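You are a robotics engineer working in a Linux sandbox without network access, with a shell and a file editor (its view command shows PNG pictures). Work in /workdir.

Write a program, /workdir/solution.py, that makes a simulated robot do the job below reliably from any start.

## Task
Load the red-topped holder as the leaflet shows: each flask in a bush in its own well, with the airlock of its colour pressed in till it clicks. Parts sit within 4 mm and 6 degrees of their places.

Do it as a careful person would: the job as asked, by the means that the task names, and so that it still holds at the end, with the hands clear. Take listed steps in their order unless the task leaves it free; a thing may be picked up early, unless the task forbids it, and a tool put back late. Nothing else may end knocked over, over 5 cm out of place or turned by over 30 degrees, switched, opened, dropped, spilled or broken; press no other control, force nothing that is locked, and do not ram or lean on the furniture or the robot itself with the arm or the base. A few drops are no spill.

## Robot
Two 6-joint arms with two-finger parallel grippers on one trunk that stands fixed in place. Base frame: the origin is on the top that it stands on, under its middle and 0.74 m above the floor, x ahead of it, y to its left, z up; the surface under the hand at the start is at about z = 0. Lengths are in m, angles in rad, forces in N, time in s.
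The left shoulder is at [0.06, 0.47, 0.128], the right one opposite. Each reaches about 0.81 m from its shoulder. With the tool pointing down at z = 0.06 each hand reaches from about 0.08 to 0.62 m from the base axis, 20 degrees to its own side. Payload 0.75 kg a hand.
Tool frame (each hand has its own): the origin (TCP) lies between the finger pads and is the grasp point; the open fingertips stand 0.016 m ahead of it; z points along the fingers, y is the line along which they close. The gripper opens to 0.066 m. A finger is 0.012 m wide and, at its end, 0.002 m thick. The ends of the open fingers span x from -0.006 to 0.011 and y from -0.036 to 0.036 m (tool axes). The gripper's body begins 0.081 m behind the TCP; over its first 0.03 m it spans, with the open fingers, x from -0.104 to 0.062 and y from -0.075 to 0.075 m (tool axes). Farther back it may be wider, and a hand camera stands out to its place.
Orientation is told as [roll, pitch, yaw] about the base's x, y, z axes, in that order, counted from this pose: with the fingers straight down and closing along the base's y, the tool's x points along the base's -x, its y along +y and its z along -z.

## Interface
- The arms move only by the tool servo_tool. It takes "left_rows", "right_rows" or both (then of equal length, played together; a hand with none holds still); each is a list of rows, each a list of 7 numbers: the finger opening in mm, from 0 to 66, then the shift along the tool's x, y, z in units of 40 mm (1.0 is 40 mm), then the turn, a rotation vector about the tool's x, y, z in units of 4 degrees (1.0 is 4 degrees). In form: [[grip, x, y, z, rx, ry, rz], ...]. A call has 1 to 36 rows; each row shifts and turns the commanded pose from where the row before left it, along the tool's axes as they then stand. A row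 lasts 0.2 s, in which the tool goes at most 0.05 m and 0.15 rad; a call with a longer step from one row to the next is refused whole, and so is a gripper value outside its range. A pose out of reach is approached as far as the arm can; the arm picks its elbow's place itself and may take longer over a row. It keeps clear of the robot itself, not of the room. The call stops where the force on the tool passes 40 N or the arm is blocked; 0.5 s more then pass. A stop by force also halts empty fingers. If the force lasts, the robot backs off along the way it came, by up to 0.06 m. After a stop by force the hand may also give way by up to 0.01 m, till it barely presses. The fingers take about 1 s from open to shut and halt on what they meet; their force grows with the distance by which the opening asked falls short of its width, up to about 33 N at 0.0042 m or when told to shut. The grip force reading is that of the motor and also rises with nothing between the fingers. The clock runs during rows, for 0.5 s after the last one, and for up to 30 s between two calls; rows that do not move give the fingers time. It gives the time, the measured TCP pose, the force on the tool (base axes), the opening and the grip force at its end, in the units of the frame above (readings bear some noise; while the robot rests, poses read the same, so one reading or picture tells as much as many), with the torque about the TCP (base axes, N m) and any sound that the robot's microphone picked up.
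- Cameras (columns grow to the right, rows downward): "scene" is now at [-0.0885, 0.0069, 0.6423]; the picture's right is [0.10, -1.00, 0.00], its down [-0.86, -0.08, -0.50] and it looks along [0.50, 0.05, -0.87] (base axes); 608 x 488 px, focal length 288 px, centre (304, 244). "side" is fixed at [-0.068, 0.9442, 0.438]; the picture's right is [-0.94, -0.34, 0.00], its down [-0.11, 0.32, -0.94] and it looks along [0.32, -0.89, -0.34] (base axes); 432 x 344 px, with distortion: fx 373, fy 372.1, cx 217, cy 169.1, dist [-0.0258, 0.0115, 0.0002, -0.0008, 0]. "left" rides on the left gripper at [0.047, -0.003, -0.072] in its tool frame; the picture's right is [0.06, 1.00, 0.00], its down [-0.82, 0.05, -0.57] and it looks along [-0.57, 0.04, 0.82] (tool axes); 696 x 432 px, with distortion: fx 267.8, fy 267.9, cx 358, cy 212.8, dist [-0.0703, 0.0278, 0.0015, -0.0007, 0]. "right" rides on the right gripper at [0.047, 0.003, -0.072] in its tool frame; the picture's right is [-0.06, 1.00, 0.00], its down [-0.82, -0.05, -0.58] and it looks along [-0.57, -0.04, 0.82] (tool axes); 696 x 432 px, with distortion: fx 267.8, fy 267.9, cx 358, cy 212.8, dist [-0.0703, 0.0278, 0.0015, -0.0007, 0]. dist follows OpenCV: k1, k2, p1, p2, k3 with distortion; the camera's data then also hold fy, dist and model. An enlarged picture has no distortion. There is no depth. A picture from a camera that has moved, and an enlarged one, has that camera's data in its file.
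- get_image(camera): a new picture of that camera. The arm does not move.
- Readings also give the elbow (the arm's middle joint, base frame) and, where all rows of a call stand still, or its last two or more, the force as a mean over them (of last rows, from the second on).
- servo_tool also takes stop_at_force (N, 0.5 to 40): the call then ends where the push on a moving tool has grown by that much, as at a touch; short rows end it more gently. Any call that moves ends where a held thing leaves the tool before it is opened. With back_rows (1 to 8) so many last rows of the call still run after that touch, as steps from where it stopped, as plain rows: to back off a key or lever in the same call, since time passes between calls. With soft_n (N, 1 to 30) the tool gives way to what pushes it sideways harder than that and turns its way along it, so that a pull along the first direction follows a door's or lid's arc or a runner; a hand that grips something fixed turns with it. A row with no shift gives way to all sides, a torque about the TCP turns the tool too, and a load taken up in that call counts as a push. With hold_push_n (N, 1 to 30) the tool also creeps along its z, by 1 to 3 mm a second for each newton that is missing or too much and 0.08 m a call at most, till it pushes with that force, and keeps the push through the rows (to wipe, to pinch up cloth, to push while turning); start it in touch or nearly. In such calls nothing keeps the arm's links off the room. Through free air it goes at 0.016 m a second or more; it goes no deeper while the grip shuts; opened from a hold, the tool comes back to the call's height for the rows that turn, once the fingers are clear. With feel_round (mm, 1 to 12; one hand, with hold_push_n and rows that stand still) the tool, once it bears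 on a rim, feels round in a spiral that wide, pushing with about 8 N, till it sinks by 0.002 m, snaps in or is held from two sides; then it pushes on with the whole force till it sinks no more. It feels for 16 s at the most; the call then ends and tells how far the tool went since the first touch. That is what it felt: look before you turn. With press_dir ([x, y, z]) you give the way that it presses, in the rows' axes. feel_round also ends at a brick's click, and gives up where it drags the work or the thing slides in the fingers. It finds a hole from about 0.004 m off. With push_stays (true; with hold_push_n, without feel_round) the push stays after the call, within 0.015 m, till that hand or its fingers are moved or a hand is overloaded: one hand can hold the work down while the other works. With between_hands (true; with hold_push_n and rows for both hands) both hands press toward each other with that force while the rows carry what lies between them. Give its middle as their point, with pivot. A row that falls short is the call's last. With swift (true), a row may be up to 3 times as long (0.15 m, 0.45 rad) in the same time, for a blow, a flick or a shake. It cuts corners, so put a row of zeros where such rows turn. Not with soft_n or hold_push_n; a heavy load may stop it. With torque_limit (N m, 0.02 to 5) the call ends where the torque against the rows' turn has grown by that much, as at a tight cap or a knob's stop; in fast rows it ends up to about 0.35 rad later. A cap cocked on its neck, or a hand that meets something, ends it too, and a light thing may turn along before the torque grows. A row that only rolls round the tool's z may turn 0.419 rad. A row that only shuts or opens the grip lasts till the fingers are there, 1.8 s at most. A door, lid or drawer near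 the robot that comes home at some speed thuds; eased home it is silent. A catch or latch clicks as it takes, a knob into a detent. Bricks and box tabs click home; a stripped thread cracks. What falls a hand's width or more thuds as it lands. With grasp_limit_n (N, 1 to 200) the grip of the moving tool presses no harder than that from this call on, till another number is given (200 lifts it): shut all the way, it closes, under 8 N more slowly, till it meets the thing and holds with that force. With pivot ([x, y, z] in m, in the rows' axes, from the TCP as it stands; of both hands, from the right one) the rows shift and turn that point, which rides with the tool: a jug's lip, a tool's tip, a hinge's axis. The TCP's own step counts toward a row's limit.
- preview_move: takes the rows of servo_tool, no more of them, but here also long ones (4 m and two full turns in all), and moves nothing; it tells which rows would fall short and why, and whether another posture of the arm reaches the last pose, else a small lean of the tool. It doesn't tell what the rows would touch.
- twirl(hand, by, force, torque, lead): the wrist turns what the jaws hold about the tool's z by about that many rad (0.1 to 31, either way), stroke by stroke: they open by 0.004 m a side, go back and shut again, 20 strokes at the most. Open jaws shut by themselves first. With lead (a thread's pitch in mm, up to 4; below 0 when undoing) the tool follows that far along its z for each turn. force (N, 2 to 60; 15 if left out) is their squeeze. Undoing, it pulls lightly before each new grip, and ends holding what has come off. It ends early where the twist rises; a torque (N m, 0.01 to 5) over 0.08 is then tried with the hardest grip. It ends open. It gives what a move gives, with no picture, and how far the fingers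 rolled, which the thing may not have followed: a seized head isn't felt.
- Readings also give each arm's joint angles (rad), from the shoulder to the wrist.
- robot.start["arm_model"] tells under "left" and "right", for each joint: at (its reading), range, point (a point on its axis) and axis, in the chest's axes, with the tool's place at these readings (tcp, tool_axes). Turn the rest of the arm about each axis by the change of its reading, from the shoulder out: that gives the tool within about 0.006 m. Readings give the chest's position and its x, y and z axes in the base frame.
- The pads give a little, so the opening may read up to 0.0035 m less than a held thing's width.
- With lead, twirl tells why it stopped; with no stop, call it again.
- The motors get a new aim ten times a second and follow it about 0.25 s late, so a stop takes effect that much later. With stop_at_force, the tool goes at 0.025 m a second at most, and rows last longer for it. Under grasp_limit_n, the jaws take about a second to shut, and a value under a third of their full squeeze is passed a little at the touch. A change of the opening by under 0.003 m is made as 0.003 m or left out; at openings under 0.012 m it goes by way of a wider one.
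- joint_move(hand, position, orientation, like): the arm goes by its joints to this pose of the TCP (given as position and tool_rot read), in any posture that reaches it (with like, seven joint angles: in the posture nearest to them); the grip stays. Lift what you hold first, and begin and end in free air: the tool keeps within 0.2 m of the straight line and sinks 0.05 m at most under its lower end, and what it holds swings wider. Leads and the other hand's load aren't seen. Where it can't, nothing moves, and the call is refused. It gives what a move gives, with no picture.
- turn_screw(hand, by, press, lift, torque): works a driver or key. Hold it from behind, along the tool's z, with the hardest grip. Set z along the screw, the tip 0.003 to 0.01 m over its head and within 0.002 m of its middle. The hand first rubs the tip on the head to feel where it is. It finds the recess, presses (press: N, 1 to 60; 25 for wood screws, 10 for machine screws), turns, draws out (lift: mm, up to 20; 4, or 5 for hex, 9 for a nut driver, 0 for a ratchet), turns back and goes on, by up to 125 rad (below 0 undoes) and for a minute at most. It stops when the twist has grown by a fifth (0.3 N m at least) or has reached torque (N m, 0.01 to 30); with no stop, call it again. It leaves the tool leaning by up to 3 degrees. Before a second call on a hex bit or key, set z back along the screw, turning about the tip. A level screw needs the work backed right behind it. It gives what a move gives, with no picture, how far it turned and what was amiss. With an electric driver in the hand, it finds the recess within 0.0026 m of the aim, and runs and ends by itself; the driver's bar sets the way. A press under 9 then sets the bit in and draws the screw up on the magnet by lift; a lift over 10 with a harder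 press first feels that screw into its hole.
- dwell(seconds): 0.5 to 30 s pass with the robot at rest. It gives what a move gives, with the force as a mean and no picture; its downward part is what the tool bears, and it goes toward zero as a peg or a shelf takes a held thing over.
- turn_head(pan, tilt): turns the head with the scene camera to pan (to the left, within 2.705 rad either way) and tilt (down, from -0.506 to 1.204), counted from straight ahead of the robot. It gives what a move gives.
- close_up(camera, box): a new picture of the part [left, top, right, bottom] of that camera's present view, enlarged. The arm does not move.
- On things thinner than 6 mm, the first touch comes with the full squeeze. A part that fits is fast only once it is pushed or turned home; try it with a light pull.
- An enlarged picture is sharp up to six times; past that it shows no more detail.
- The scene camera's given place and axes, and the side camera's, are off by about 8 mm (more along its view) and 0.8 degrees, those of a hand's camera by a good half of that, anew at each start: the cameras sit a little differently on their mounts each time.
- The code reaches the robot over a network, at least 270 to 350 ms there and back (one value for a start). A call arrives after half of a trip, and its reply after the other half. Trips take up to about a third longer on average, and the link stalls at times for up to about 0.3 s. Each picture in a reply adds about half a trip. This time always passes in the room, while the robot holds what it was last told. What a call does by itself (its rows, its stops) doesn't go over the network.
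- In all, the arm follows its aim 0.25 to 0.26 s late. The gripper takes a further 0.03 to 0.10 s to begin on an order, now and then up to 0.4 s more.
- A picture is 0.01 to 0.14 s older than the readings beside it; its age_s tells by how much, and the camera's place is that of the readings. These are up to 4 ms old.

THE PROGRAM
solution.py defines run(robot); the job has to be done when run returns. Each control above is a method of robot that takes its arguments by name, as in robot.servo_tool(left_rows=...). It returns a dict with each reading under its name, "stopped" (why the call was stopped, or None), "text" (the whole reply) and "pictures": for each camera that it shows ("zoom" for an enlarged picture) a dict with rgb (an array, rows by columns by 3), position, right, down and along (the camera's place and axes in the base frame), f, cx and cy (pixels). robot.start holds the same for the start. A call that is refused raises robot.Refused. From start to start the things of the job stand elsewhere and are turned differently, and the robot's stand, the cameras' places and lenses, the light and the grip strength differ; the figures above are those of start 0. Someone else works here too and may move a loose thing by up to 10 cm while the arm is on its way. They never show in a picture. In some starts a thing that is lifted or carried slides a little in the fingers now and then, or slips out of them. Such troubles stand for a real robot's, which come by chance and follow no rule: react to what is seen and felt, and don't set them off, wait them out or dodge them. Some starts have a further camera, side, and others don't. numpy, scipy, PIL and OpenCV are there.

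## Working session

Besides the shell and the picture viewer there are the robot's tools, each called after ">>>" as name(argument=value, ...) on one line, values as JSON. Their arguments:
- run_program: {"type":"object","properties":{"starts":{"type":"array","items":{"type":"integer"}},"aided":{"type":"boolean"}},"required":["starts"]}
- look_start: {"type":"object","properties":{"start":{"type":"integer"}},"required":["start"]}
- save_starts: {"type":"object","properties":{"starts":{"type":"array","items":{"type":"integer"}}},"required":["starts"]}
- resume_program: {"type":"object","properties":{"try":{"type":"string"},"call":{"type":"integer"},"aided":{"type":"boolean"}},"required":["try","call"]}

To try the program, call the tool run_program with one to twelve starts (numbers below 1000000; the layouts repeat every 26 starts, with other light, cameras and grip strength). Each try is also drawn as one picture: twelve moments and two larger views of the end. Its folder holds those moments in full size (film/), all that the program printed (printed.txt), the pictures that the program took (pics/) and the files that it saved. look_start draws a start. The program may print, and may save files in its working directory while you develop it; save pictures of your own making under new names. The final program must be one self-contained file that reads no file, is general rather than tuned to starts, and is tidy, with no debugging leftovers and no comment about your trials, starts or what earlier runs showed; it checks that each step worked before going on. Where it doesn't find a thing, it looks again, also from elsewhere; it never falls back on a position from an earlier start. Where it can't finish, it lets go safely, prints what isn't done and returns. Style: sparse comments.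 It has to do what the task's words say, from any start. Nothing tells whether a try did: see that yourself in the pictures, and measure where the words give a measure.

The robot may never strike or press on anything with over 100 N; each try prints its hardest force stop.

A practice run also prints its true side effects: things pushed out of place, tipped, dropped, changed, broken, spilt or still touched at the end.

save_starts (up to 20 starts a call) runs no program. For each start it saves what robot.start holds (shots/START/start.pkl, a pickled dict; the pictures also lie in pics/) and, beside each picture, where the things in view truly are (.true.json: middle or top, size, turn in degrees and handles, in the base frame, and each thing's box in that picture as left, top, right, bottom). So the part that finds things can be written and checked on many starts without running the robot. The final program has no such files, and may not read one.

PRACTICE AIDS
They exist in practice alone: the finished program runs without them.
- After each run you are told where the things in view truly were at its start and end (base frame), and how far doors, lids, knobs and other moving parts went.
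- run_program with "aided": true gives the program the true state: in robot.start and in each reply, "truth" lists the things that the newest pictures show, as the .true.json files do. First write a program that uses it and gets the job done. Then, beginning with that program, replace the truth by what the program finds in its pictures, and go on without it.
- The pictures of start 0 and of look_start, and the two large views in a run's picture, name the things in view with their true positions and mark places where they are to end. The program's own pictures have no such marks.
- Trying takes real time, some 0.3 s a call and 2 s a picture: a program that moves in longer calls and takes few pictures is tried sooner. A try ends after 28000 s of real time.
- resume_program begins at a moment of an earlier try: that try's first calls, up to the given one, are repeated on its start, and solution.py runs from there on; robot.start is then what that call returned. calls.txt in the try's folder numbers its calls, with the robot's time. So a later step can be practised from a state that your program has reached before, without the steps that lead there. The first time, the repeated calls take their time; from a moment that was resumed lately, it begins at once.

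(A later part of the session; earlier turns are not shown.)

```bash
cd /workdir && cat src/40_scene.py
```

```text
# ---------------------------------------------------------------- what stands where

UPRIGHT = [np.eye(4)]
TOPPLED = [turn('z', heading * DEG) @ turn('y', tilt * DEG)
           for tilt, step in ((25, 45), (60, 20), (90, 15), (180, 360)) for heading in range(0, 360, step)]


class Scene:
    """The things on the table. A part whose pose is None has not been found."""

    def __init__(self):
        self.holder, self.leaflet, self.racks = None, None, []
        self.parts = [Part(kind, colour) for kind in (FLASK, AIRLOCK) for colour in HUES]
        self.parts += [Part(BUSH, None) for _ in HUES]
        self.discs, self.icons = [], []

    @property
    def blocks(self):
        return [self.holder] + self.racks

    @property
    def known(self):
        return [part for part in self.parts if part.T is not None]

    @property
    def missing(self):
        return [part for part in self.parts if part.T is None]

    @property
    def obstacles(self):
        return self.blocks + [self.leaflet, POST] + PEDESTALS + self.known

    def level(self, part):
        """The height of the fixed surface under a part."""
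        point = part.foot if lean(part.T) < 75 * DEG else part.middle
        level = max(block.level(point, part.kind.solids[0][2] * MM - 5 * MM) for block in self.blocks)
        if level == 6 * MM and part.kind is BUSH:
            return BUSH.seat * MM
        return max(level, 16 * MM * any(norm((point - p.foot)[:2]) < 0.103 for p in PEDESTALS))

    def clearance(self, points, without=()):
        """For each set of points, the distance to the nearest thing, up to 8 cm."""
        x, y, z = np.moveaxis(points, -1, 0)
        gap = np.minimum(np.minimum(z, np.minimum(0.76 - x, y + 0.78)).min(1), 0.08)
        centre = points.mean(1)
        size = norm(points[0] - centre[0], axis=1).max()
        for thing in self.obstacles:
            if thing not in without:
                near = thing.distance(centre) - size < gap
                if near.any():
                    gap[near] = np.minimum(gap[near], thing.distance(points[near]).min(1))
        return gap

    # Fixed things

    def find_fixture(self, view, shape, mask, yaws):
        found = hunt(view, [shape.at(turn('z', yaw * DEG)) for yaw in yaws], mask, 3.0, 4)
        for body in found:
            refine([(view, body)], {body: (body.T, spreads(20, 5, 0.5, 5))}, (9, 6, 4, 3, 2))
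        best = max(found, key=lambda body: agreement(view, body), default=None)
        trace('fixture', best and agreement(view, best), best and unrigid(best.T) / MM)  #D
        return best if best and agreement(view, best) > 0.4 else None

    def find_fixtures(self, view):
        """Finds holder, leaflet and racks, and corrects the scene camera on the holder and the arms' foot plates."""
        doubt = spreads(8, 14, 0.8, 0.8)
        register(view, FOOT_PLATES, 60, doubt)
        red = cv2.erode(np.uint8(view.painted('red') > 0.3), np.ones((3, 3))) > 0
        holder = self.find_fixture(view, HOLDER, red, range(-24, 25, 4))
        if holder is None:
            return False
        holder.T = aligned(holder.T, Z, holder.foot * [1, 1, 0])
        refine([(view, body) for body in FOOT_PLATES + [holder]],
               {view: (view.T, doubt), holder: (holder.T, spreads(20, 0, 0, 5))}, (9, 6, 4, 3, 2, 2))
        self.holder = holder
        free = ~view.region([holder.corners()], 4)
        self.leaflet = self.find_fixture(view, Leaflet(np.eye(4)), red & free, range(-30, 31, 2))
        if self.leaflet is None:
            return False
        free &= self.white(view) & ~view.region([self.leaflet.corners()], 4)
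        free = cv2.erode(np.uint8(free), np.ones((13, 13))) > 0
        self.racks = [rack for rack in (self.find_fixture(view, shape, free, range(-42, 46, 6)) for shape in RACKS) if rack]
        for rack in self.racks:
            rack.T = set_down(view, rack.at(aligned(rack.T, Z, rack.foot * [1, 1, 0])),
                              view.project(rack.mark(view.foot)), 0).T
        return True

    @staticmethod
    def table(view):
        return view.region([grid(np.linspace(-0.06, 0.72, 12), np.linspace(-0.72, 0.9, 20), [0])])

    def white(self, view):
        table, light = self.table(view) & view.open, view.rgb.min(2)
        return table & (light > 1.15 * np.median(light[table])) if table.any() else table

    # The leaflet

    def read_leaflet(self, view):
        """Notes the colours that this view shows on the plan's wells and on the steps' icons."""
        leaflet = self.leaflet.at(self.leaflet.T)
        refine([(view, leaflet)], {leaflet: (leaflet.T, spreads(6, 4, 0.5, 0.5))}, (8, 5, 3, 2))
        if agreement(view, leaflet) < 0.4:
            return
        dots = grid([-2, 0, 2], [-1.2, 0, 1.2], [0]) * MM
        for notes, places in ((self.discs, leaflet.discs), (self.icons, leaflet.icons)):
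            points = apply(leaflet.T @ leaflet.sheet, places[:, None] + dots)
            rgb = np.median(view.colours(view.project(points)), axis=1)
            seen = [view.shows(p).all() and view.scale(p[0]) > 0.55 for p in points]
            notes.append(np.where(seen, [paint(rgb, colour) for colour in HUES], np.nan))

    def instructions(self):
        """Each colour's well, in the order of the steps; None while the leaflet is not read for sure."""
        places = []
        for notes in (self.discs, self.icons):
            if not notes:
                return None
            votes = np.ma.masked_invalid(notes).mean(0).filled(0.15) - 0.15
            ranked = sorted(permutations(range(votes.shape[1]), len(HUES)), key=lambda p: -votes[range(4), p].sum())
            trace('votes', ranked[0], votes[range(4), ranked[0]] * 100, votes[range(4), ranked[1]] * 100)  #D
            if (votes[range(4), ranked[0]] - votes[range(4), ranked[1]]).sum() < 0.1:
                return None
            places.append(ranked[0])
        return {colour: well for _, colour, well in sorted(zip(places[1], HUES, places[0]))}

    # Loose parts

    @staticmethod
    def polish(view, part, up=0.0):
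        """Fits a part to the view and rates the fit."""
        tilt = lean(part.T) / DEG
        if tilt < 10 or tilt > 170:
            freedom = spreads(8, up, 2 * (part.kind is FLASK))
        else:
            freedom = spreads(8, up, 0.3 if abs(tilt - 90) < 5 else 10, 10)
        refine([(view, part)], {part: (shift(part.middle), freedom)})
        part.quality = agreement(view, part)
        return part

    def grounded(self, view, part):
        """The part moved along the line of sight onto each surface where it could rest."""
        pixel = view.project(part.mark(view.foot))
        for level in (0, 7 * MM, 16 * MM, *(block.height for block in self.blocks)):
            under = self.level(set_down(view, part, pixel, level))
            if abs(under - level) < 2 * MM:
                yield set_down(view, part, pixel, under)

    def candidates(self, view, part, poses):
        mask = self.white(view) if part.kind is BUSH else view.painted(part.colour) > 0.3
        mask = cv2.dilate(np.uint8(mask), np.ones((13, 13) if part.kind is FLASK else (3, 3))) > 0
        for rough in hunt(view, [part.at(T) for T in poses], mask, 1.6, 12 if len(poses) > 1 or not part.colour else 4):
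            if len(poses) > 1:
                self.polish(view, rough)
            for found in self.grounded(view, rough):
                self.polish(view, found)
                if self.leaflet.distance(found.middle) > 8 * MM and -0.08 < found.foot[0] < 0.76:
                    yield found

    def search(self, view):
        """Looks for the missing parts: clear upright ones first, then those that are half hidden or toppled."""
        pool = []
        for poses, needed in ((UPRIGHT, 0.72), (UPRIGHT, 0.72), (TOPPLED, 0.5)):
            view.things = self.blocks + self.known
            for part in {str(part): part for part in self.missing}.values():
                pool += self.candidates(view, part, poses)
            while True:
                view.things = self.blocks + self.known
                wanted = {str(part): part for part in self.missing}
                pool = [found for found in pool if str(found) in wanted and not self.clashes(found)]
                rated = [agreement(view, found) - 0.05 * (lean(found.T) > 15 * DEG) for found in pool]
                if max(rated, default=0) < needed:
                    break
                best = pool.pop(int(np.argmax(rated)))
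                wanted[str(best)].T = best.T
                trace('found', best, max(rated), best.foot / MM, lean(best.T) / DEG, truly(best))  #D

    def clashes(self, part):
        return any(other.distance(part.middle) < 6 * MM and {other.kind.name, part.kind.name} != {'bush', 'flask'}
                   for other in self.known)

    def update(self, view):
        """Checks the known parts against a view and searches it for the others."""
        for part in self.known:
            view.things = self.blocks + [other for other in self.known if other is not part]
            covered = any(norm((other.foot - part.foot)[:2]) < 15 * MM and other.top[2] > part.top[2]
                          for other in view.things[len(self.blocks):])
            if covered or view.outline(part)[3] < 0.35:
                continue
            found = self.polish(view, part.at(part.T))
            if found.quality < 0.45 or norm(found.middle - part.middle) > 2 * MM: trace('track', part, found.quality, (found.middle - part.middle) / MM, truly(found))  #D
            part.T = found.T if found.quality > 0.42 else None
        self.search(view)
```

```bash
cd /workdir && cat src/50_arm.py
```

```text
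# ---------------------------------------------------------------- the robot

class Link:
    """The connection to the robot, with its latest readings and what it has heard."""

    def __init__(self, robot):
        self.robot, self.reading, self.sounds = robot, dict(robot.start), ''

    def call(self, name, **arguments):
        try:
            reply = getattr(self.robot, name)(**arguments)
        except self.robot.Refused as refusal:
            raise Retry(f'{name} was refused: {refusal}') from None
        self.reading.update(reply)
        self.sounds += str(reply.get('heard') or '')
        return reply

    def overview(self, pan):
        """The scene camera's picture, three times enlarged, pieced together from close-ups."""
        if norm(np.subtract(self.reading['head pan, tilt'], (pan, 0.95))) > 0.03:
            self.call('turn_head', pan=pan, tilt=0.95)
        whole = self.robot.start['pictures']['scene']
        height, width = whole['rgb'].shape[:2]
        mosaic = dict(rgb=np.zeros((3 * height, 3 * width, 3), np.uint8), **{k: 3 * whole[k] for k in ('f', 'cx', 'cy')})
        w, h = width // 3 + 4, height // 3 + 3
        for left, top in product((0, (width - w) // 2, width - w), (height // 5, height // 5 + h - 4)):
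            tile = self.call('close_up', camera='scene', box=[left, top, left + w, top + h])['pictures']['zoom']
            k = mosaic['f'] / tile['f']
            warp = np.c_[k * np.eye(2), [mosaic[c] - 0.5 - k * (tile[c] - 0.5) for c in ('cx', 'cy')]]
            cv2.warpAffine(tile['rgb'], warp, (3 * width, 3 * height), mosaic['rgb'], cv2.INTER_CUBIC,
                           cv2.BORDER_TRANSPARENT)
        view = View(mosaic, camera_pose(tile))
        view.open[:3 * (height // 5 + 3)] = view.open[3 * (top + h - 3):] = False
        return view


class Arm:
    """One arm. Joint angles are those of the readings; poses are true ones, by the fitted errors."""
    error_spread = np.r_[0.03, 0.03, 0.03, 0.06, 0.04, 0.05, spreads(3, 2, 0.2, 0.2), spreads(1.5, 1.5, 0.5, 0.5)]

    def __init__(self, link, side):
        self.link, self.side, self.shoulder = link, side, SHOULDER[side]
        self.rest = shift([0.26, 1.05 * self.shoulder[1], 0.32]) @ DOWN
        self.error, self.sightings = np.zeros(18), []
        self.opening, self.load, self.eye = WIDE_OPEN, None, None
        self.command = self.read
        self.way, self.sag, self.stick = np.zeros((3, 6))

    def sense(self, name):
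        return np.array(self.link.reading[f'{self.side}_{name}'])

    @property
    def read(self):
        return rigid(np.r_[self.sense('position'), Rotation.from_euler('xyz', self.sense('tool_rot')).as_rotvec()]) @ DOWN

    @property
    def q(self):
        return arm_angles(self.side, self.read)

    @property
    def tool(self):
        return self.pose(self.q)

    @property
    def held(self):
        return self.load.at(self.tool @ self.load.T)

    @property
    def stand(self):
        return shift(self.shoulder) @ rigid(self.error[6:12]) @ shift(-self.shoulder)

    def pose(self, q):
        return self.stand @ arm_frames(self.side, q + self.error[:6])[2] @ rigid(self.error[12:])

    def angles(self, T):
        return arm_angles(self.side, inv(self.stand) @ T @ inv(rigid(self.error[12:]))) - self.error[:6]

    def skin(self, T, opening):
        """Surface points of the fingers, the palm and the forearm at these tool poses."""
        forearm = self.stand @ arm_frames(self.side, self.angles(T) + self.error[:6])[0]
        pieces = gripper_pieces(opening)
        return [apply(T, np.vstack(pieces[:6])), apply(T, np.vstack(pieces[6:])), apply(forearm, FOREARM_SKIN)]

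    # Seeing

    def picture(self):
        return self.link.call('get_image', camera=self.side)['pictures'][self.side]

    def find_fingers(self):
        """Finds how the camera sits on the hand, from the open fingertips."""
        picture = self.picture()
        eye = View(picture, inv(self.read) @ camera_pose(picture))
        register(eye, FINGERTIPS, 64, spreads(6, 6, 0.1, 0.5))
        eye.quality = min(agreement(eye, tip) for tip in FINGERTIPS)
        eye.open = ~eye.region(gripper_pieces(WIDE_OPEN)[:6], 3)
        trace('fingers', self.side, eye.quality, eye.foot / MM)  #D
        if self.eye is None or eye.quality > self.eye.quality:
            self.eye = eye

    def look(self):
        view = View(self.picture(), self.tool @ self.eye.T)
        fingers = gripper_pieces(self.sense('gripper_width') / MM)[:6]
        view.open = ~view.region([apply(self.tool, piece) for piece in fingers], 3)
        return view

    def learn(self, camera, information):
        """Refits the arm's errors with one more measured pose of its camera."""
        doubt = inv(information / 4 + np.diag(spreads(30, 30, 8, 8) ** -2)) + np.diag(spreads(0.5, 0.5, 0.1, 0.1) ** 2)
        self.sightings.append((self.q, inv(camera), np.linalg.cholesky(inv(doubt)).T))
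        q, seen, weight = map(np.array, zip(*self.sightings))

        def misfit(x):
            self.error = x * self.error_spread
            return np.r_[(weight @ unrigid(seen @ self.pose(q) @ self.eye.T)[..., None]).ravel(), x]

        misfit(least_squares(misfit, self.error / self.error_spread, loss='soft_l1', f_scale=3).x)

    # Moving

    def lead(self, q, push):
        """How far the command has to lie from q to outweigh friction and load, and to push down."""
        weight, pushing = torques(self.side, q, push - (self.load.kind.weight if self.load else 0))
        friction = (np.array([3, 11, 7, 3, 4.5, 3]) + [0, 1.35, 0, 0, 0, 0] * np.abs(weight)) / 1000
        droop = np.array([0, 3.3, 2, 0, 0, 0]) / 1000 * weight
        return self.sag - droop + self.way * (friction + self.stick) + pushing / STIFFNESS

    def play(self, poses):
        """Commands these poses row by row."""
        rows = []
        for T in poses:
            step = unrigid(inv(self.command) @ T)
            count = int(max(norm(step[:3]) / 0.049, norm(step[3:]) / 0.148)) + 1
            stages = rigid(np.outer(np.arange(count + 1) / count, step))
            rows += list(unrigid(inv(stages[:-1]) @ stages[1:]) / np.repeat([40 * MM, 4 * DEG], 3))
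            self.command = T
        for batch in np.array_split(np.c_[np.full(len(rows), self.opening), rows], -(-len(rows) // 36)):
            stopped = self.link.call('servo_tool', **{f'{self.side}_rows': batch.tolist()})['stopped']
            if stopped:
                self.way = np.zeros(6)
                self.command = arm_frames(self.side, self.q + self.lead(self.q, 0))[2]
                raise Retry(f'the {self.side} arm stopped: {stopped}')

    def follow(self, path, push=0.0, free=True):
        """Goes through these joint angles; in free air it learns from where it comes to rest."""
        start = anchor = self.q
        commands = []
        for q in path:
            dragged = np.clip(anchor, q - 0.0007, q + 0.0007)
            self.way, anchor = np.where(dragged != anchor, np.sign(dragged - anchor), self.way), dragged
            commands.append(q + self.lead(q, push))
        self.play(arm_frames(self.side, np.array(commands + commands[-1:]))[2])
        moved(self, path, push, free, start)  #D
        if free:
            short = np.clip(path[-1] - self.q, -0.012, 0.012)
            share = 0.4 * (np.abs(path[-1] - start).max() < 0.03)
            self.sag = np.clip(self.sag + (0.9 - share) * short, -0.03, 0.03)
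            self.stick = np.clip(0.9 * self.stick + share * self.way * short, -0.002, 0.008)

    def paced(self, path, stride):
        """The path cut into rows no longer than the stride, easing in and out."""
        steps = unrigid(inv(self.pose(path[:-1])) @ self.pose(path[1:]))
        length = np.maximum(norm(steps[:, :3], axis=1), norm(steps[:, 3:], axis=1) / 3) + 1e-9
        gone = np.cumsum(length) - length / 2
        stride = np.minimum(stride, np.minimum(8 * MM + 0.8 * gone, 4 * MM + 0.6 * (length.sum() - gone)))
        clock = np.r_[0, np.cumsum(length / stride)]
        ticks = np.linspace(0, clock[-1], int(clock[-1]) + 2)[1:]
        return np.stack([np.interp(ticks, clock, joint) for joint in path.T], 1)

    def glide(self, T, stride=20 * MM, free=True):
        """Goes straight to the pose T."""
        path = self.angles(self.tool @ rigid(np.outer(np.linspace(0, 1, 30), unrigid(inv(self.tool) @ T))))
        if not reachable(path[-1], 0.07):
            raise Retry(f'the {self.side} arm does not reach that far')
        self.follow(self.paced(path, stride), free=free)

    def settle(self, T, point, tolerance):
        """Nudges the joints till that point of the tool frame is where T puts it."""
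        for _ in range(4):
            if norm((apply(self.tool, point) - apply(T, point)) * [1, 1, 0.4]) < tolerance:
                return
            self.follow([self.angles(T)])

    def grip(self, opening):
        self.opening = opening
        self.link.call('servo_tool', **{f'{self.side}_rows': [[opening, 0, 0, 0, 0, 0, 0]] * 2})

    def holds(self, kind):
        return self.opening == 0 and abs(self.sense('gripper_width') / MM - kind.width) < 5

    def reset(self):
        """Goes to the resting pose by the joints, after which the commanded pose is known exactly."""
        self.link.call('joint_move', hand=self.side, position=self.rest[:3, 3].tolist(), orientation=[0, 0, 0])
        self.command = self.rest
        self.way, self.sag, self.stick = np.zeros((3, 6))
```

```bash
cd /workdir && cat src/60_plan.py
```

```text
# ---------------------------------------------------------------- planning

TILTS = np.array([-0.9, -0.7, -0.35, 0.0, 0.15, 0.3, 0.42, 0.52, 0.62, 0.75, 0.9])
HEADINGS = turn('z', np.arange(0, 360, 12) * DEG)
STANDOFF = 60 * MM
HOPELESS = 1000.0

Plan = namedtuple('Plan', 'cost pick_cost arm part grasp goal')


def grasps(kind):
    """Tool poses in a part's frame, by tilt and heading."""
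    return HEADINGS @ shift(kind.hold * MM * Z) @ turn('y', -TILTS)[:, None] @ DOWN @ shift(-PAD)


def jaws(kind):
    return min(kind.width + 20, WIDE_OPEN)


def excess(value, limit, scale):
    return (np.maximum(value - limit, 0) / scale) ** 2


def room(scene, arm, poses, margin=0.0):
    """The room round the arm and its load at each of these tool poses."""
    skins = arm.skin(poses, arm.opening or arm.sense('gripper_width') / MM)
    gaps = [scene.clearance(skin) - spare * MM for skin, spare in zip(skins, (0, 4, 10))]
    if arm.load:
        gaps.append(scene.clearance(apply(poses @ arm.load.T, arm.load.skin())))
    return np.min(gaps, 0) - margin


def lift_height(scene, part, T):
    """How far a part at the pose T has to rise to come clear of what is round its foot."""
    heights = np.arange(20, 85, 5) * MM
    low_things = [thing for thing in scene.blocks + scene.known
                  if thing is not part and thing.foot[2] + thing.height < 0.065]
    skin = apply(shift(np.outer(heights, Z)) @ T, part.skin())
    gap = np.min([thing.distance(skin).min(1) for thing in low_things], 0)
    return heights[np.argmax(np.minimum(gap, 12 * MM))]


def awkwardness(scene, arm, part, T, holds):
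    """What it costs to take or leave the part at the pose T with each of these grasps, and the joint angles."""
    poses = (T @ holds).reshape(-1, 4, 4)
    stations = np.stack([poses, poses @ shift(-STANDOFF / 2 * Z), poses @ shift(-STANDOFF * Z),
                         shift(lift_height(scene, part, T) * Z) @ poses])
    q = arm.angles(stations)
    cost = (excess(-q[..., 2].min(0), -0.95, 0.3) + excess(q[..., 2].max(0), 2.6, 0.2)
            + (q[0, :, 3] / 0.7) ** 2 + (q[0, :, 5] / 1.8) ** 2)
    able = reachable(q).all(0)
    cost[~able] = HOPELESS
    if able.any():
        stations[0] = shift((12 if part.kind is BUSH and T[2, 3] > MM else 3) * MM * Z) @ poses
        skins = arm.skin(stations[:3, able].reshape(-1, 4, 4), jaws(part.kind))
        for skin, (least, ample) in zip(skins, np.array([(1, 13), (5, 25), (10, 40)]) * MM):
            gap = scene.clearance(skin, [part]).reshape(3, -1).min(0)
            cost[able] += excess(-gap, -ample, (ample - least) / 3) + HOPELESS * (gap < least)
    return cost.reshape(holds.shape[:-2]), q[0].reshape(holds.shape[:-2] + (6,))


class Planner:
    """Chooses arms, grasps and stopovers for the scene as it now stands."""

    def __init__(self, scene, arms):
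        self.scene, self.arms, self.tables = scene, arms, {}

    def table(self, arm, part, T):
        key = arm, part, T.tobytes()
        if key not in self.tables:
            self.tables[key] = awkwardness(self.scene, arm, part, T, grasps(part.kind))
        return self.tables[key]

    def direct(self, part, source, goal):
        """The best way for one arm to carry the part from the source to the goal."""
        tilting = ((TILTS - 0.25) / 0.4) ** 2
        if goal[2, 3] > MM:
            tilting += HOPELESS * ((TILTS < 0) | (TILTS > 0.7)) + excess(TILTS, 0.35, 0.15)
        plans = []
        for arm in self.arms:
            (take, q0), (leave, q1) = self.table(arm, part, source), self.table(arm, part, goal)
            twist = 0.15 * ((q0[:, :, None, 3:] - q1[:, None, :, 3:]) ** 2).sum(-1)
            cost = tilting[:, None, None] + take[:, :, None] + leave[:, None] + twist
            best = np.unravel_index(cost.argmin(), cost.shape)[:2]
            plans.append(Plan(cost.min(), take[best], arm, part, grasps(part.kind)[best], goal))
        return min(plans, key=lambda plan: plan.cost)

    def free_spots(self, part, eye):
        """Roomy places on the table that the scene camera can see, spread over both arms' reach."""
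        spots = grid(np.arange(0.1, 0.5, 0.02), np.arange(-0.5, 0.51, 0.02), [0])
        gap = np.full(len(spots), 0.1)
        for thing in self.scene.obstacles:
            if thing is not part:
                gap = np.minimum(gap, thing.distance(spots + 15 * MM * Z))
                if thing in self.scene.known:
                    gap[thing.hides(spots + 20 * MM * Z, eye) | thing.hides(spots + 60 * MM * Z, eye)] = 0
        chosen_spots = []
        for k in np.argsort(0.15 * np.abs(spots[:, 1]) + 0.1 * np.abs(spots[:, 0] - 0.2) - gap):
            if gap[k] > 45 * MM and all(norm(spots[k] - other) > 0.09 for other in chosen_spots):
                chosen_spots.append(spots[k])
        return [shift(spot) for spot in chosen_spots[:14]]

    def stopover(self, part, goals, eye):
        """The best way to a free spot from which the part can go on to one of the goals."""
        plans = [Plan(2 * HOPELESS, HOPELESS, None, part, None, None)]
        for spot in self.free_spots(part, eye):
            first = self.direct(part, part.T, spot)
            onward = min((self.direct(part, spot, goal).cost for goal in goals), default=0)
            plans.append(first._replace(cost=first.cost + onward + norm(spot[:3, 3] - part.foot) + 4))
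        return min(plans, key=lambda plan: plan.cost)


def route(scene, arm, goal, margin=0.0):
    """Joint angles from here to the goal pose, raised and drawn in where things are in the way, with the room left."""
    start, end = arm.q, arm.angles(goal)
    if not reachable(end, 0.07):
        raise Retry(f'the {arm.side} arm does not reach that far')
    spine = arm.pose(np.linspace(start, end, int(np.max(np.abs(end - start) * [26, 22, 16, 8, 10, 6])) + 2))
    inward = unit((arm.shoulder - spine[:, :3, 3]) * [1, 1, 0])
    nodes = grid(np.arange(len(spine)), np.arange(12), np.arange(-3, 8))
    poses = shift(20 * MM * (nodes[:, 1:2] * Z + nodes[:, 2:] * inward[nodes[:, 0]])) @ spine[nodes[:, 0]]
    q = arm.angles(poses)
    usable = reachable(q) | ~nodes[:, 1:].any(1)
    nodes, poses, q = nodes[usable], poses[usable], q[usable]
    gap = room(scene, arm, poses, margin)
    first, last = np.flatnonzero(~nodes[:, 1:].any(1))[[0, -1]]
    toll = 1 + excess(-gap, -30 * MM, 7 * MM) + excess(-gap, -8 * MM, 0.5 * MM)
    a, b = cKDTree(nodes).query_pairs(1.8, output_type='ndarray').T
    lengths = norm(nodes[a] - nodes[b], axis=1) * (toll[a] + toll[b])
    _, toward = dijkstra(csr_matrix((lengths, (a, b)), (len(nodes),) * 2), False, last, True)
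    chain = [first]
    while chain[-1] != last:
        chain.append(toward[chain[-1]])
    trace('route', len(chain), nodes[chain, 1:].max(0), np.array([gap[first], gap[chain].min(), gap[last]]) / MM) if gap[chain].min() < 8 * MM else 0  #D
    if gap[chain].min() < min(2 * MM, gap[first] - 2 * MM, gap[last] - 2 * MM):
        raise Retry(f'there is no free way for the {arm.side} arm')
    fine = np.repeat(chain[:1] + chain + chain[-1:], 6)
    return (gaussian_filter1d(q[fine], 3.5, axis=0, mode='nearest', truncate=3),
            minimum_filter1d(gap[fine], 19, mode='nearest'))
```

```bash
cd /workdir && cat src/70_job.py; cat dev/wrap.py; cat build.sh; cat dev/ed.py
```

```text
# ---------------------------------------------------------------- the job

class Job:
    def __init__(self, robot):
        self.link, self.scene = Link(robot), Scene()
        self.arms = [Arm(self.link, side) for side in SHOULDER]
        self.wells, self.clicked = None, set()
        self.head_error, self.eye = np.eye(4), None

    # Getting about

    def travel(self, arm, goal):
        path, gap = route(self.scene, arm, goal, 30 * MM * (len(arm.sightings) < 2))
        fastest = 28 if arm.load and arm.load.kind is FLASK else 42
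        arm.follow(arm.paced(path, np.clip(8 * MM + 0.9 * gap[1:], 10 * MM, fastest * MM)))

    def park(self, arm):
        for _ in range(3):
            if norm(arm.read[:3, 3] - arm.rest[:3, 3]) < 0.06:
                break
            with suppress(Retry):
                self.travel(arm, arm.pose(arm_angles(arm.side, arm.rest)))
                break
            with suppress(Retry):
                arm.glide(arm.tool @ shift(-40 * MM * Z), free=False)
        if arm.command is not arm.rest:
            arm.reset()

    # Looking

    def overview(self, pan=0.0):
        view = self.link.overview(pan)
        view.T = view.T @ self.head_error
        view.things = self.scene.known
        refine([(view, body) for body in FOOT_PLATES + [self.scene.holder]],
               {view: (view.T, spreads(2, 2, 0.3, 0.3))}, (9, 5, 3, 2))
        return view

    def first_look(self):
        for pan in (0.0, 0.3, -0.3, 0.6, -0.6):
            view = self.link.overview(pan)
            told = view.T
            if self.scene.find_fixtures(view):
                self.head_error, self.eye = inv(told) @ view.T, view.foot
                self.scene.update(view)
                self.scene.read_leaflet(view)
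                return
        raise GiveUp('the holder or its leaflet is not in sight')

    def look_around(self, satisfied):
        """Looks from elsewhere, with the head and then with the hands, till nothing more is wanted."""
        def study(view):
            self.scene.search(view)
            self.scene.read_leaflet(view)

        for pan in (0.45, -0.45):
            if not satisfied():
                study(self.overview(pan))
        for arm in self.arms:
            inward = -np.sign(arm.shoulder[1])
            for swing, reach in ((-0.35, 0.25), (0.35, 0.22), (1.1, 0.22), (1.25, 0.4), (0.8, 0.42), (0.2, 0.42)):
                if satisfied():
                    break
                with suppress(Retry):
                    self.travel(arm, shift(arm.shoulder * [1, 1, 0]) @ turn('z', inward * swing)
                                @ shift([reach, 0, 0.27]) @ turn('y', 0.15) @ DOWN)
                    view = arm.look()
                    refine([(view, body) for body in self.scene.blocks + self.scene.known + [self.scene.leaflet]],
                           {view: (view.T, spreads(3, 3, 0.3, 0.3))}, (8, 5, 3, 2))
                    study(view)
            self.park(arm)

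    def calibrate(self, arm):
        """Fits the arm's errors to what its camera shows of the holder from widely different postures."""
        scene, holder = self.scene, self.scene.holder
        arm.find_fingers()
        bearing = np.arctan2(*(holder.foot - arm.shoulder)[1::-1])
        swing, reach, height, heading, tilt = grid(np.linspace(-0.6, 0.6, 5), np.linspace(0.22, 0.62, 6), [0.2, 0.24, 0.29],
                                                   np.linspace(-1.2, 1.2, 5), [0, 0.25, 0.5]).T
        poses = (shift(arm.shoulder * [1, 1, 0]) @ turn('z', bearing + swing) @ shift(np.c_[reach, 0 * reach, height])
                 @ turn('z', heading) @ turn('y', -tilt) @ DOWN)
        rim = holder.contour(self.eye).point[::5]
        share = arm.eye.shows(apply(inv(poses), rim).reshape(-1, 3)).reshape(len(poses), -1).mean(1)
        share *= reachable(arm.angles(poses), -0.15) * (room(scene, arm, poses, 30 * MM) > 20 * MM)
        poses = poses[share > 0.6 * share.max()]
        postures = arm.angles(poses) * [2, 1.5, 1, 1, 1, 0.6]
        novelty = np.full(len(poses), np.inf)
        k = np.argmax(share[share > 0.6 * share.max()] + 5 * poses[:, 2, 3] - 0.1 * np.abs(postures[:, 5]))
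        for _ in range(12):
            with suppress(Retry):
                self.travel(arm, poses[k])
                if arm.eye.quality < 0.7 and not arm.sightings:
                    arm.find_fingers()
                self.sight_holder(arm)
            if len(arm.sightings) == 6:
                break
            novelty = np.minimum(novelty, norm(postures - postures[k], axis=1))
            k = novelty.argmax()
        trace('errors', arm.error / MM)  #D
        self.park(arm)
        if len(arm.sightings) < 3:
            raise GiveUp(f'the {arm.side} hand cannot make out the holder')

    def sight_holder(self, arm):
        view, holder = arm.look(), self.scene.holder
        view.things = self.scene.known
        told, trials = view.T, []
        for roll in (0, -4, 4, -8, 8) if len(arm.sightings) < 2 else (0,):
            view.T = told @ turn('z', roll * DEG)
            register(view, [holder], 40 if arm.sightings else 76, spreads(12, 12, 3, 2))
            trials.append((agreement(view, holder), view.T))
        quality, view.T = max(trials, key=lambda trial: trial[0])
        if quality > 0.6:
            information = refine([(view, block) for block in self.scene.blocks[:1]], {view: (view.T, spreads(20, 20, 5, 5))})
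            arm.learn(view.T, information)
        trace('sight', quality, unrigid(inv(told) @ view.T) / MM, 'left', unrigid(inv(arm.tool @ arm.eye.T) @ view.T) / MM)  #D

    def spot(self, arm, part):
        """The part as the hand's camera sees it from close by."""
        view = arm.look()
        view.things = [thing for thing in self.scene.blocks + self.scene.known if thing is not part]
        sight, trials = unit(part.middle - view.foot), []
        for depth in (0, -8 * MM, 8 * MM):
            found = part.at(shift(depth * sight) @ part.T)
            nudge(view, found, 26)
            tilt = 5 if lean(part.T) > 10 * DEG else 1.5
            refine([(view, found)], {found: (shift(found.handle), spreads(8, 5, tilt, tilt))}, (7, 5, 3, 2, 2))
            trials.append((agreement(view, found), found))
        quality, found = max(trials, key=lambda trial: trial[0])
        trace('spot', part, quality, (found.handle - part.handle) / MM, lean(found.T) / DEG, truly(found))  #D
        if quality < 0.45 or norm(found.handle - part.handle) > 18 * MM:
            part.T = None
            self.scene.search(view)
            raise Retry(f'the {part} is not where it was seen')
        return found

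    def check_load(self, arm, view):
        """Measures how the part sits between the fingers."""
        if not arm.holds(arm.load.kind):
            raise Retry(f'the {arm.load} has left the fingers')
        view.things, pads, best = [], arm.tool @ shift(PAD), (0, None)
        for swing in (0, -5, 5, -12, 12, -22, 22, -35, 35, -50, 50):
            if best[0] > 0.6 and abs(swing) > 5:
                break
            found = arm.load.at(pads @ turn('y', swing * DEG) @ inv(pads) @ arm.held.T)
            nudge(view, found, 30)
            refine([(view, found)], {found: (pads, np.array([6 * MM, 2 * MM, 6 * MM, DEG, 6 * DEG, DEG]))}, (9, 6, 4, 3, 2))
            best = max(best, (agreement(view, found) - 0.003 * abs(swing), found), key=lambda trial: trial[0])
        quality, found = best
        if found: trace('load', found, quality, unrigid(inv(pads) @ found.T @ inv(arm.held.T) @ pads) / MM, truly(found))  #D
        if quality > 0.35:
            arm.load = found.at(inv(arm.tool) @ found.T)

    def aim(self, arm, goal, target, drift):
        """Where the goal lies for this arm, by its camera: gives the shift from the goal as the scene has it."""
        view, holder = arm.look(), self.scene.holder
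        self.check_load(arm, view)
        told, view.T = view.T, shift(-drift) @ view.T
        view.things = self.scene.known + [holder, arm.load.at(shift(-drift) @ arm.held.T)]
        near = [part for part in self.scene.known if norm((part.foot - goal[:3, 3])[:2]) < 0.13]
        anchor = next((body for body in (target, holder) if len(view.outline(body)[1]) > 45), None)
        if anchor is None:
            return drift
        doubt = spreads(4, 4, 0.15, 0.15)
        register(view, [anchor], 24, doubt)
        refine([(view, body) for body in [holder] + near], {view: (view.T, doubt)}, (4, 3, 2))
        if target is not holder and target.kind is FLASK:
            refine([(view, target)], {view: (shift(view.foot), spreads(1, 0.2, 0))}, (3, 2))
        measured = apply(told @ inv(view.T), goal[:3, 3]) - goal[:3, 3]
        trace('aim', anchor is holder, agreement(view, anchor), agreement(view, holder), view.outline(target)[3], measured / MM)  #D
        return measured if agreement(view, anchor) > 0.45 and norm(measured) < 15 * MM else drift

    def vantage(self, arm, hover, target):
        """A pose at or near the hovering one from which the hand's camera sees the target past its load."""
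        back = unit(np.cross(hover[:3, 1], -Z))
        offsets = grid([0, 25, 50, 80], [0, -35, 35], [0, 25]) * MM @ np.array([back, np.cross(Z, back), Z])
        poses = shift(offsets) @ hover
        usable = reachable(arm.angles(poses)) & (room(self.scene, arm, poses) > 12 * MM)
        view = copy(arm.eye)
        view.open = ~view.region(gripper_pieces(arm.load.kind.width)[:6], 3)
        merit = np.full(len(poses), -np.inf)
        for k in np.flatnonzero(usable | ~offsets.any(1)):
            view.T, view.things = poses[k] @ arm.eye.T, self.scene.known + [arm.load.at(poses[k] @ arm.load.T)]
            merit[k] = min(len(view.outline(target)[1]), 100) - 0.4 * norm(offsets[k]) / MM
        trace('vantage', offsets[merit.argmax()] / MM, merit.max(), merit[0])  #D
        return poses[merit.argmax()]

    # Handling

    def pick(self, arm, part, grasp):
        arm.opening = jaws(part.kind)
        self.travel(arm, part.T @ grasp @ shift(-STANDOFF * Z))
        found = self.spot(arm, part)
        pose = found.T @ grasp
        arm.glide(pose @ shift(-28 * MM * Z))
        arm.settle(pose @ shift(-28 * MM * Z), PAD, 1.2 * MM)
        arm.glide(pose, 12 * MM, free=False)
        trace('at grasp', (arm.tool - pose)[:3, 3] / MM, arm.sense('ft_force'))  #D
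        if norm((arm.tool - pose)[:3, 3]) > 7 * MM:
            raise Retry(f'the fingers did not get round the {part}')
        arm.settle(pose, PAD, 1.5 * MM)
        before = arm.tool
        arm.grip(0)
        trace('gripped', arm.sense('gripper_width') / MM)  #D
        if not arm.holds(part.kind):
            raise Retry(f'the fingers missed the {part}')
        seat = inv(before) @ found.T
        arm.load = part.at(shift(-apply(inv(before), found.handle)[1] * Y) @ seat)
        height = max(lift_height(self.scene, part, part.T), (part.kind.hold + 15) * MM - part.handle[2])
        part.T = None
        arm.glide(shift(height * Z) @ arm.tool, 14 * MM)
        self.check_load(arm, arm.look())

    def facing(self, arm, part, goal):
        """The cost of leaving the held part at the goal, and the goal turned the best way for that."""
        cost, q = awkwardness(self.scene, arm, part, goal, HEADINGS @ inv(arm.load.T))
        cost += 0.15 * ((q - arm.q)[:, 3:] ** 2).sum(1)
        return cost.min(), goal @ HEADINGS[cost.argmin()]

    def release(self, arm):
        arm.grip(jaws(arm.load.kind) if arm.load else max(arm.opening, 50))
        arm.load = None
        arm.glide(arm.tool @ shift(-45 * MM * Z), 16 * MM, free=False)

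    def put_down(self, arm, part, spot):
        goal = self.facing(arm, part, spot)[1]
        self.travel(arm, shift(25 * MM * Z) @ goal @ inv(arm.load.T))
        self.check_load(arm, arm.look())
        for height in (6, 0, -3, -6, -9):
            arm.glide(shift(height * MM * Z) @ goal @ inv(arm.load.T), 8 * MM, free=height > 0)
            trace('down', height, arm.held.foot / MM, arm.sense('ft_force'))  #D
            if height <= 0 and arm.held.foot[2] > (height + 2.5) * MM:
                break
        arm.follow([arm.q], free=False)
        part.T = shift(arm.held.foot * [1, 1, 0])
        self.release(arm)

    def insert(self, arm, part, goal):
        kind, holder = part.kind, self.scene.holder
        target = self.find(FLASK, part.colour) if kind is AIRLOCK else holder
        cost, goal = self.facing(arm, part, goal)
        if cost >= HOPELESS:
            raise Retry(f'the {part} cannot go in as it is held')
        depth, drift = kind.entry - kind.seat, np.zeros(3)

        def over(height):
            return shift(drift + height * MM * Z) @ goal @ inv(arm.load.T)

        def offset():
            return (arm.held.foot - goal[:3, 3] - drift) / MM

        lookout = self.vantage(arm, over(depth + 16), target)
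        self.travel(arm, lookout)
        mouth = shift(depth * MM * Z) @ goal
        if norm((lookout - over(depth + 16))[:3, 3]) > MM:
            drift = self.aim(arm, mouth, target, drift)
            self.travel(arm, over(depth + 16))
            self.check_load(arm, arm.look())
        else:
            drift = self.aim(arm, mouth, target, drift)
        for attempt, miss in enumerate(np.array([0 * X, 0 * X, X, -X, Y, -Y, 2 * X, -2 * X]) * 2 * MM):
            aside = shift(unit(np.cross(arm.tool[:3, 1], Z)) * miss[0] + arm.tool[:3, 1] * miss[1])
            arm.glide(aside @ over(depth + 5), 8 * MM, free=not attempt)
            if attempt:
                self.check_load(arm, arm.look())
            arm.settle(aside @ over(depth + 5), arm.load.foot, 0.7 * MM)
            trace('over', offset(), arm.sense('ft_force'))  #D
            arm.glide(aside @ over(depth - 8), 5 * MM, free=False)
            trace('in', offset(), arm.sense('ft_force'))  #D
            if offset()[2] < depth - 4:
                break
        else:
            raise Retry(f'the {part} does not go in')
        if kind is AIRLOCK:
            self.press(arm, part, offset)
        else:
            arm.glide(aside @ over(4 if kind is BUSH else -1), 12 * MM, free=False)
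            trace('home', offset(), arm.sense('ft_force'))  #D
            if offset()[2] > 14:
                raise Retry(f'the {part} sticks halfway')
        arm.way = np.zeros(6)
        arm.follow([arm.q], free=False)
        part.T = shift(goal[:3, 3])
        self.release(arm)

    def press(self, arm, part, offset):
        self.link.sounds = ''
        for push in (8, 15, 20, 24, 28, 32):
            sunk = shift(-np.clip(offset()[2], 0, 3) * MM * Z) @ arm.tool
            arm.follow([arm.angles(sunk)], push, free=False)
            trace('press', push, offset(), lean(arm.held.T) / DEG, arm.sense('ft_force'))  #D
            if any(sound in self.link.sounds for sound in ('snap', 'click')):
                self.clicked.add(part)
                return
            if arm.sense('ft_force')[2] > 32:
                break
        print(f'The {part} has not clicked yet.')

    def recover(self, arm, part):
        """After a mishap: sets down what the hand still holds, and frees the hand."""
        for _ in range(3):
            if not (arm.load and arm.holds(arm.load.kind)):
                break
            with suppress(Retry):
                arm.glide(shift(lift_height(self.scene, part, arm.held.T) * Z) @ arm.tool, 10 * MM, free=False)
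            with suppress(Retry):
                self.check_load(arm, arm.look())
                spots = Planner(self.scene, self.arms).free_spots(part, self.eye)
                if spots:
                    self.put_down(arm, part, min(spots, key=lambda spot: self.facing(arm, part, spot)[0]))
                    return
        with suppress(Retry):
            self.release(arm)

    # Deciding

    def find(self, kind, colour):
        return next(part for part in self.scene.parts if part.kind is kind and part.colour == colour)

    def goal(self, kind, colour):
        if kind is AIRLOCK and self.seated(FLASK, colour):
            return shift(self.find(FLASK, colour).top * [1, 1, 0] + kind.seat * MM * Z)
        return shift(self.scene.holder.well(self.wells[colour]) + kind.seat * MM * Z)

    def seated(self, kind, colour):
        """The part that sits as it should in that colour's well, if there is one."""
        return next((part for part in self.scene.known if part.kind is kind and part.colour in (colour, None)
                     and norm(part.foot - self.goal(kind, colour)[:3, 3]) < 5 * MM and lean(part.T) < 6 * DEG
                     and (kind is not AIRLOCK or part in self.clicked)), None)

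    def undone(self):
        return [(kind, colour) for kind in (BUSH, FLASK, AIRLOCK) for colour in self.wells if not self.seated(kind, colour)]

    def loose(self):
        done = [self.seated(kind, colour) for kind in (BUSH, FLASK, AIRLOCK) for colour in self.wells]
        return [part for part in self.scene.known if part not in done]

    def next_move(self):
        """The next carry: a part to its place, to a stopover, or out of the way."""
        planner, loose = Planner(self.scene, self.arms), self.loose()

        def aside(parts):
            plans = (planner.stopover(part, [], self.eye) for part in parts)
            return next((plan for plan in plans if plan.cost < HOPELESS), None)

        kind = self.undone()[0][0]
        colours = [colour for other, colour in self.undone() if other is kind][:1 if kind is FLASK else None]
        goals = [self.goal(kind, colour) for colour in colours]
        spaces = np.vstack([apply(goal, Part(kind, None).skin()) for goal in goals])
        parts = [part for part in loose if part.kind is kind and part.colour in (None, *colours)]
        urgent = aside(part for part in loose if self.scene.level(part) == 16 * MM
                       or part not in parts and part.distance(spaces * 1.0).min() < 14 * MM and self.scene.level(part) > 0)
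        if urgent or not parts:
            return urgent
        plans = [[planner.direct(part, part.T, goal) if part.colour in (None, colour) else None
                  for colour, goal in zip(colours, goals)] for part in parts]
        pairs = linear_sum_assignment([[min(plan.cost, 20) if plan else HOPELESS for plan in row] for row in plans])
        ranked = sorted((plans[i][j] for i, j in zip(*pairs)),
                        key=lambda plan: (max(plan.pick_cost, 5), -norm(plan.goal[:3, 3] - plan.arm.shoulder)))
        for plan in ranked:
            if plan.cost > 7:
                plan = min(plan, planner.stopover(plan.part, [plan.goal], self.eye), key=lambda option: option.cost)
            if plan.cost < HOPELESS:
                return plan
        crowded = np.array([point for plan in ranked for point in (plan.part.handle, plan.goal[:3, 3])])
        return aside(sorted((part for part in loose if part not in parts and part.distance(crowded).min() < 0.1),
                            key=lambda part: part.distance(crowded).min()))

    def carry(self, plan):
        arm, part = plan.arm, plan.part
        trace('=== carry', part, arm.side, part.foot / MM, '->', plan.goal[:3, 3] / MM, 'cost', plan.cost, plan.pick_cost, 'tilt', np.arctan2(-plan.grasp[2, 0], -plan.grasp[2, 2]), arm.angles(part.T @ plan.grasp) / DEG)  #D
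        try:
            self.pick(arm, part, plan.grasp)
            (self.insert if plan.goal[2, 3] > MM else self.put_down)(arm, part, plan.goal)
        except Retry as mishap:
            print(f'Trying again: {mishap}.')
            self.recover(arm, part)
        self.park(arm)

    def work(self):
        scene = self.scene
        for arm in self.arms:
            arm.reset()
        self.first_look()
        for arm in self.arms:
            self.calibrate(arm)
        self.look_around(lambda: scene.instructions() and not scene.missing)
        self.wells = scene.instructions()
        if not self.wells:
            raise GiveUp('the leaflet cannot be read')
        print('The leaflet says: ' + ', '.join(f'{colour} in {WELL_NAMES[k]}' for colour, k in self.wells.items()) + '.')
        for _ in range(45):
            unseen = len(scene.missing)
            scene.update(self.overview())
            self.look_around(lambda: len(scene.missing) <= unseen)
            if not self.undone():
                return
            plan = self.next_move()
            if plan is None and scene.missing:
                self.look_around(lambda: not scene.missing)
                plan = self.undone() and self.next_move()
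            if not plan:
                raise GiveUp('the next part is not in sight or cannot be reached')
            self.carry(plan)
        raise GiveUp('too many tries have failed')


def run(robot):
    job = Job(robot)
    try:
        job.work()
        print('The holder is loaded.')
    except (GiveUp, Retry) as reason:
        for arm in job.arms if job.scene.leaflet else ():
            with suppress(Retry):
                job.park(arm)
        left = [f'{kind.name} for {colour}' for kind, colour in job.undone()] if job.wells else ['everything']
        print(f'Stopped, as {reason}. Not done: {", ".join(left)}.')

import pickle,time,traceback
np.set_printoptions(precision=1,suppress=True,linewidth=220)
LOG=[];MOVES=[];STATE={}
def trace(*a):
    print('[%d %.0f]'%(len(LOG)-1,STATE.get('t',0)),*['%.2f'%x if isinstance(x,(float,np.floating)) else x for x in a])
def moved(arm,path,push,free,start):
    MOVES.append(dict(n=len(LOG)-1,side=arm.side,path=np.array(path),start=start,q=arm.q,cmd=arm_angles(arm.side,arm.command),way=arm.way,sag=arm.sag,stick=arm.stick,push=push,free=free,load=arm.load.kind.name if arm.load else None,err=(arm.tool-arm.pose(path[-1]))[:3,3],F=arm.sense('ft_force')))
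def truly(part):
    c=[t for t in STATE.get('truth') or [] if part.kind.name in t['name'] and (part.colour or '') in t['name'].split()+['']]
    if not c or part.T is None:return ''
    t=min(c,key=lambda t:norm(t['centre']-part.middle));return 'TRUE-off %s tilt %s'%((part.middle-t['centre'])/MM,t['tilt'])
class Spy:
    def __init__(s,r):
        s.r=r;s.start=r.start;s.Refused=r.Refused;s.note('start',{},r.start)
    def note(s,name,k,r):
        STATE.update({a:r[a] for a in('t','truth') if r.get(a) is not None})
        if r.get('stopped') or r.get('heard'):trace('   !!',name,r.get('stopped'),r.get('heard'))
        LOG.append((name,k,dict(r,text='',pictures={c:{a:b for a,b in p.items() if a!='rgb'} for c,p in (r.get('pictures') or {}).items()})))
    def __getattr__(s,name):
        def f(**k):
            try:r=getattr(s.r,name)(**k)
            except s.Refused as e:LOG.append((name,k,str(e)));raise
            s.note(name,k,r);return r
        return f
main=globals().get('run')
def run(robot):
    t0=time.process_time();w0=time.time()
    try:main(Spy(robot))
    except Exception:traceback.print_exc(file=__import__('sys').stdout)
    finally:
        pickle.dump((LOG,MOVES),open('log.pkl','wb'));trace('cpu',time.process_time()-t0,'wall',time.time()-w0);print('.'*2500)
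#!/bin/bash
cd /workdir; cat src/*.py dev/wrap.py > dev/sol.py
if [ "$1" = final ]; then cat src/*.py | grep -v '#D$' > solution.py; elif [ "$1" = dev ]; then cat dev/sol.py $2 > solution.py; fi
import glob
def sub(f,*pairs):
    f=glob.glob('/workdir/src/%s*'%f)[0];s=open(f).read()
    for a,b in pairs:
        assert a in s,a
        s=s.replace(a,b)
    open(f,'w').write(s)
```

```bash
cd /workdir && cat dev/lab.py dev/replay.py dev/c3.py dev/c4.py; ls runs tmp | head -80
```

```text
import sys,glob,json,pickle,time
sys.path.insert(0,'/workdir/dev')
from off import loadpic,truth,mont
from sol import *
import sol
np.set_printoptions(precision=2,suppress=True,linewidth=200)
KIND={'bush':BUSH,'flask':FLASK,'airlock':AIRLOCK}
def tpart(t):
    w=t['name'].split();p=Part(KIND[w[-1]],None if w[-1]=='bush' else w[0]);p.T=shift(np.array(t['centre'][:2]+[t['foot_top_z'][0]]));p.t=t;return p
def stitch(base,tiles,k=3):
    rgb=cv2.resize(base['rgb'],None,fx=k,fy=k,interpolation=cv2.INTER_CUBIC);d=dict(base,f=base['f']*k,cx=base['cx']*k,cy=base['cy']*k,rgb=rgb)
    for t in tiles:
        s=d['f']/t['f'];A=np.array([[s,0,d['cx']-.5-s*(t['cx']-.5)],[0,s,d['cy']-.5-s*(t['cy']-.5)]])
        cv2.warpAffine(t['rgb'],A,rgb.shape[1::-1],rgb,cv2.INTER_CUBIC,cv2.BORDER_TRANSPARENT)
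    return d
def canvas(v,k=1,g=.75): return np.ascontiguousarray(cv2.resize((255*np.clip(v.rgb/255,0,1)**g).astype(np.uint8)[:,:,::-1],None,fx=k,fy=k,interpolation=cv2.INTER_CUBIC))
def draw(im,v,b,k=1):
    e=find_edges(v,b,2)
    for u,o,w in zip(e.pixel,e.offset,e.weight):
        cv2.circle(im,tuple(np.rint(((u+.5)*k-.5)*4).astype(int).tolist()),4 if k>1 else 3,(0,255,0) if abs(o)<1.2 and w>.5 else (255,0,255),-1,cv2.LINE_AA,2)
def crop(v,bs,p,half=75,k=2):
    im=canvas(v,k)
    for b in bs:draw(im,v,b,k)
    return cv2.getRectSubPix(im,(int(2*half*k),int(2*half*k)),tuple((v.project(p)*k).tolist()))
def mosaics():
    for s,run in ((1,'004'),(4,'007'),(12,'007'),(22,'007')):
        D=f'/workdir/runs/{run}_start{s}/pics/'
        yield s,stitch(loadpic(sorted(glob.glob(D+'*scene.png'))[-1]),[loadpic(f) for f in sorted(glob.glob(D+'*zoom.png'))[:6]]+([loadpic('/workdir/runs/003_start1/pics/001_zoom.png')] if s==1 else []))
from lab import *
class End(BaseException):pass
class Replay:
    class Refused(Exception):pass
    def __init__(s,run,upto=None,fake=False):
        s.dir=glob.glob(f'/workdir/runs/{run}')[0];s.log=pickle.load(open(s.dir+'/log.pkl','rb'))[0][:upto];s.fake=fake
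        F=sorted((f for f in glob.glob(s.dir+'/pics/*.png') if '/000_' not in f),key=lambda f:int(f.split('/')[-1].split('_')[0]));s.files={}
        for i,(n,k,r) in enumerate(s.log):
            for c in ([] if isinstance(r,str) else r['pictures']):
                if i==0:s.files[i,c]=s.dir+f'/pics/000_{c}.png'
                elif F:s.files[i,c]=F.pop(0);assert c in s.files[i,c]
        s.i=0;s.start=s.get(0);s.last=dict(s.start)
    def get(s,i):
        r=s.log[i][2]
        if isinstance(r,str):raise s.Refused(r)
        return dict(r,pictures={c:dict(p,rgb=cv2.imread(s.files[i,c])[:,:,::-1].copy()) for c,p in r['pictures'].items()})
    def __getattr__(s,name):
        def f(**k):
            s.i+=1
            if s.i<len(s.log) and s.log[s.i][0]==name:r=s.get(s.i);s.last.update(r);return r
            if not s.fake:raise End(s.i,name)
            s.log=[]
            if name=='close_up':raise End()
            for a in s.job.arms:s.last[a.side+'_position']=a.command[:3,3];s.last[a.side+'_tool_rot']=Rotation.from_matrix((a.command@DOWN)[:3,:3]).as_euler('xyz');s.last[a.side+'_gripper_width']=(a.opening or s.w)*MM
            return dict(s.last,pictures=s.start['pictures'])
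        return f
def replay(run,upto=None,fake=False):
    LOG.clear();R=Replay(run,upto,fake);J=R.job=Job(Spy(R));J.R=R
    try:J.work()
    except (End,GiveUp) as e:print('END',e)
    return J
if __name__=='__main__':replay(sys.argv[1])
from replay import *
# collects the hand views of a run for offline work
tr=sol.trace;sol.trace=lambda *a:0
D=[];cl=Job.check_load;sp=Job.spot;am=Job.aim
def c(s,arm,view):
    b=arm.held;cl(s,arm,view);D.append(('load',len(LOG)-1,s.R.files[len(LOG)-1,arm.side],view.T,arm.tool,b,arm.held,STATE.get('truth')))
def p(s,arm,part):
    f=sp(s,arm,part);D.append(('spot',len(LOG)-1,s.R.files[len(LOG)-1,arm.side],arm.tool@arm.eye.T,arm.tool,part.at(part.T),f,STATE.get('truth')));return f
def a(s,arm,goal,target,drift):
    d=am(s,arm,goal,target,drift);D.append(('aim',len(LOG)-1,s.R.files[len(LOG)-1,arm.side],arm.tool@arm.eye.T,arm.tool,arm.held,target.at(shift(d)@target.T),STATE.get('truth')));return d
Job.check_load=c;Job.spot=p;Job.aim=a
replay(sys.argv[1]);pickle.dump(D,open('tmp/hand_%s.pkl'%sys.argv[1],'wb'))
from lab import *
D=pickle.load(open('tmp/hand_009_start0.pkl','rb'));out=[]
for tag,n,f,C,T,a,b,tt in D:
    if (tag,n) in(('spot',260),('load',269),('load',273),('aim',296),('aim',321),('aim',346),('load',373),('spot',390)):
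        v=View(loadpic(f),C);v.things=[a] if tag=='aim' else [];im=canvas(v,3);draw(im,v,b,3);out.append(im[0:720,830:1330])
mont(out,4,'tmp/a.png')
runs:
003_start1
004_start1
005_start1
006_start1
007_start12
007_start22
007_start4
008_start0
009_start0

tmp:
a.png
adj1.npy
b.png
cams.pkl
cams2.pkl
fix0.pkl
fix1.pkl
fix10.pkl
fix11.pkl
fix12.pkl
fix13.pkl
fix14.pkl
fix15.pkl
fix16.pkl
fix17.pkl
fix18.pkl
fix19.pkl
fix2.pkl
fix20.pkl
fix21.pkl
fix22.pkl
fix23.pkl
fix24.pkl
fix25.pkl
fix3.pkl
fix4.pkl
fix5.pkl
fix6.pkl
fix7.pkl
fix8.pkl
fix9.pkl
hand_009_start0.pkl
mont.py
o
o1
o2
pnp1.pkl
t.py
```

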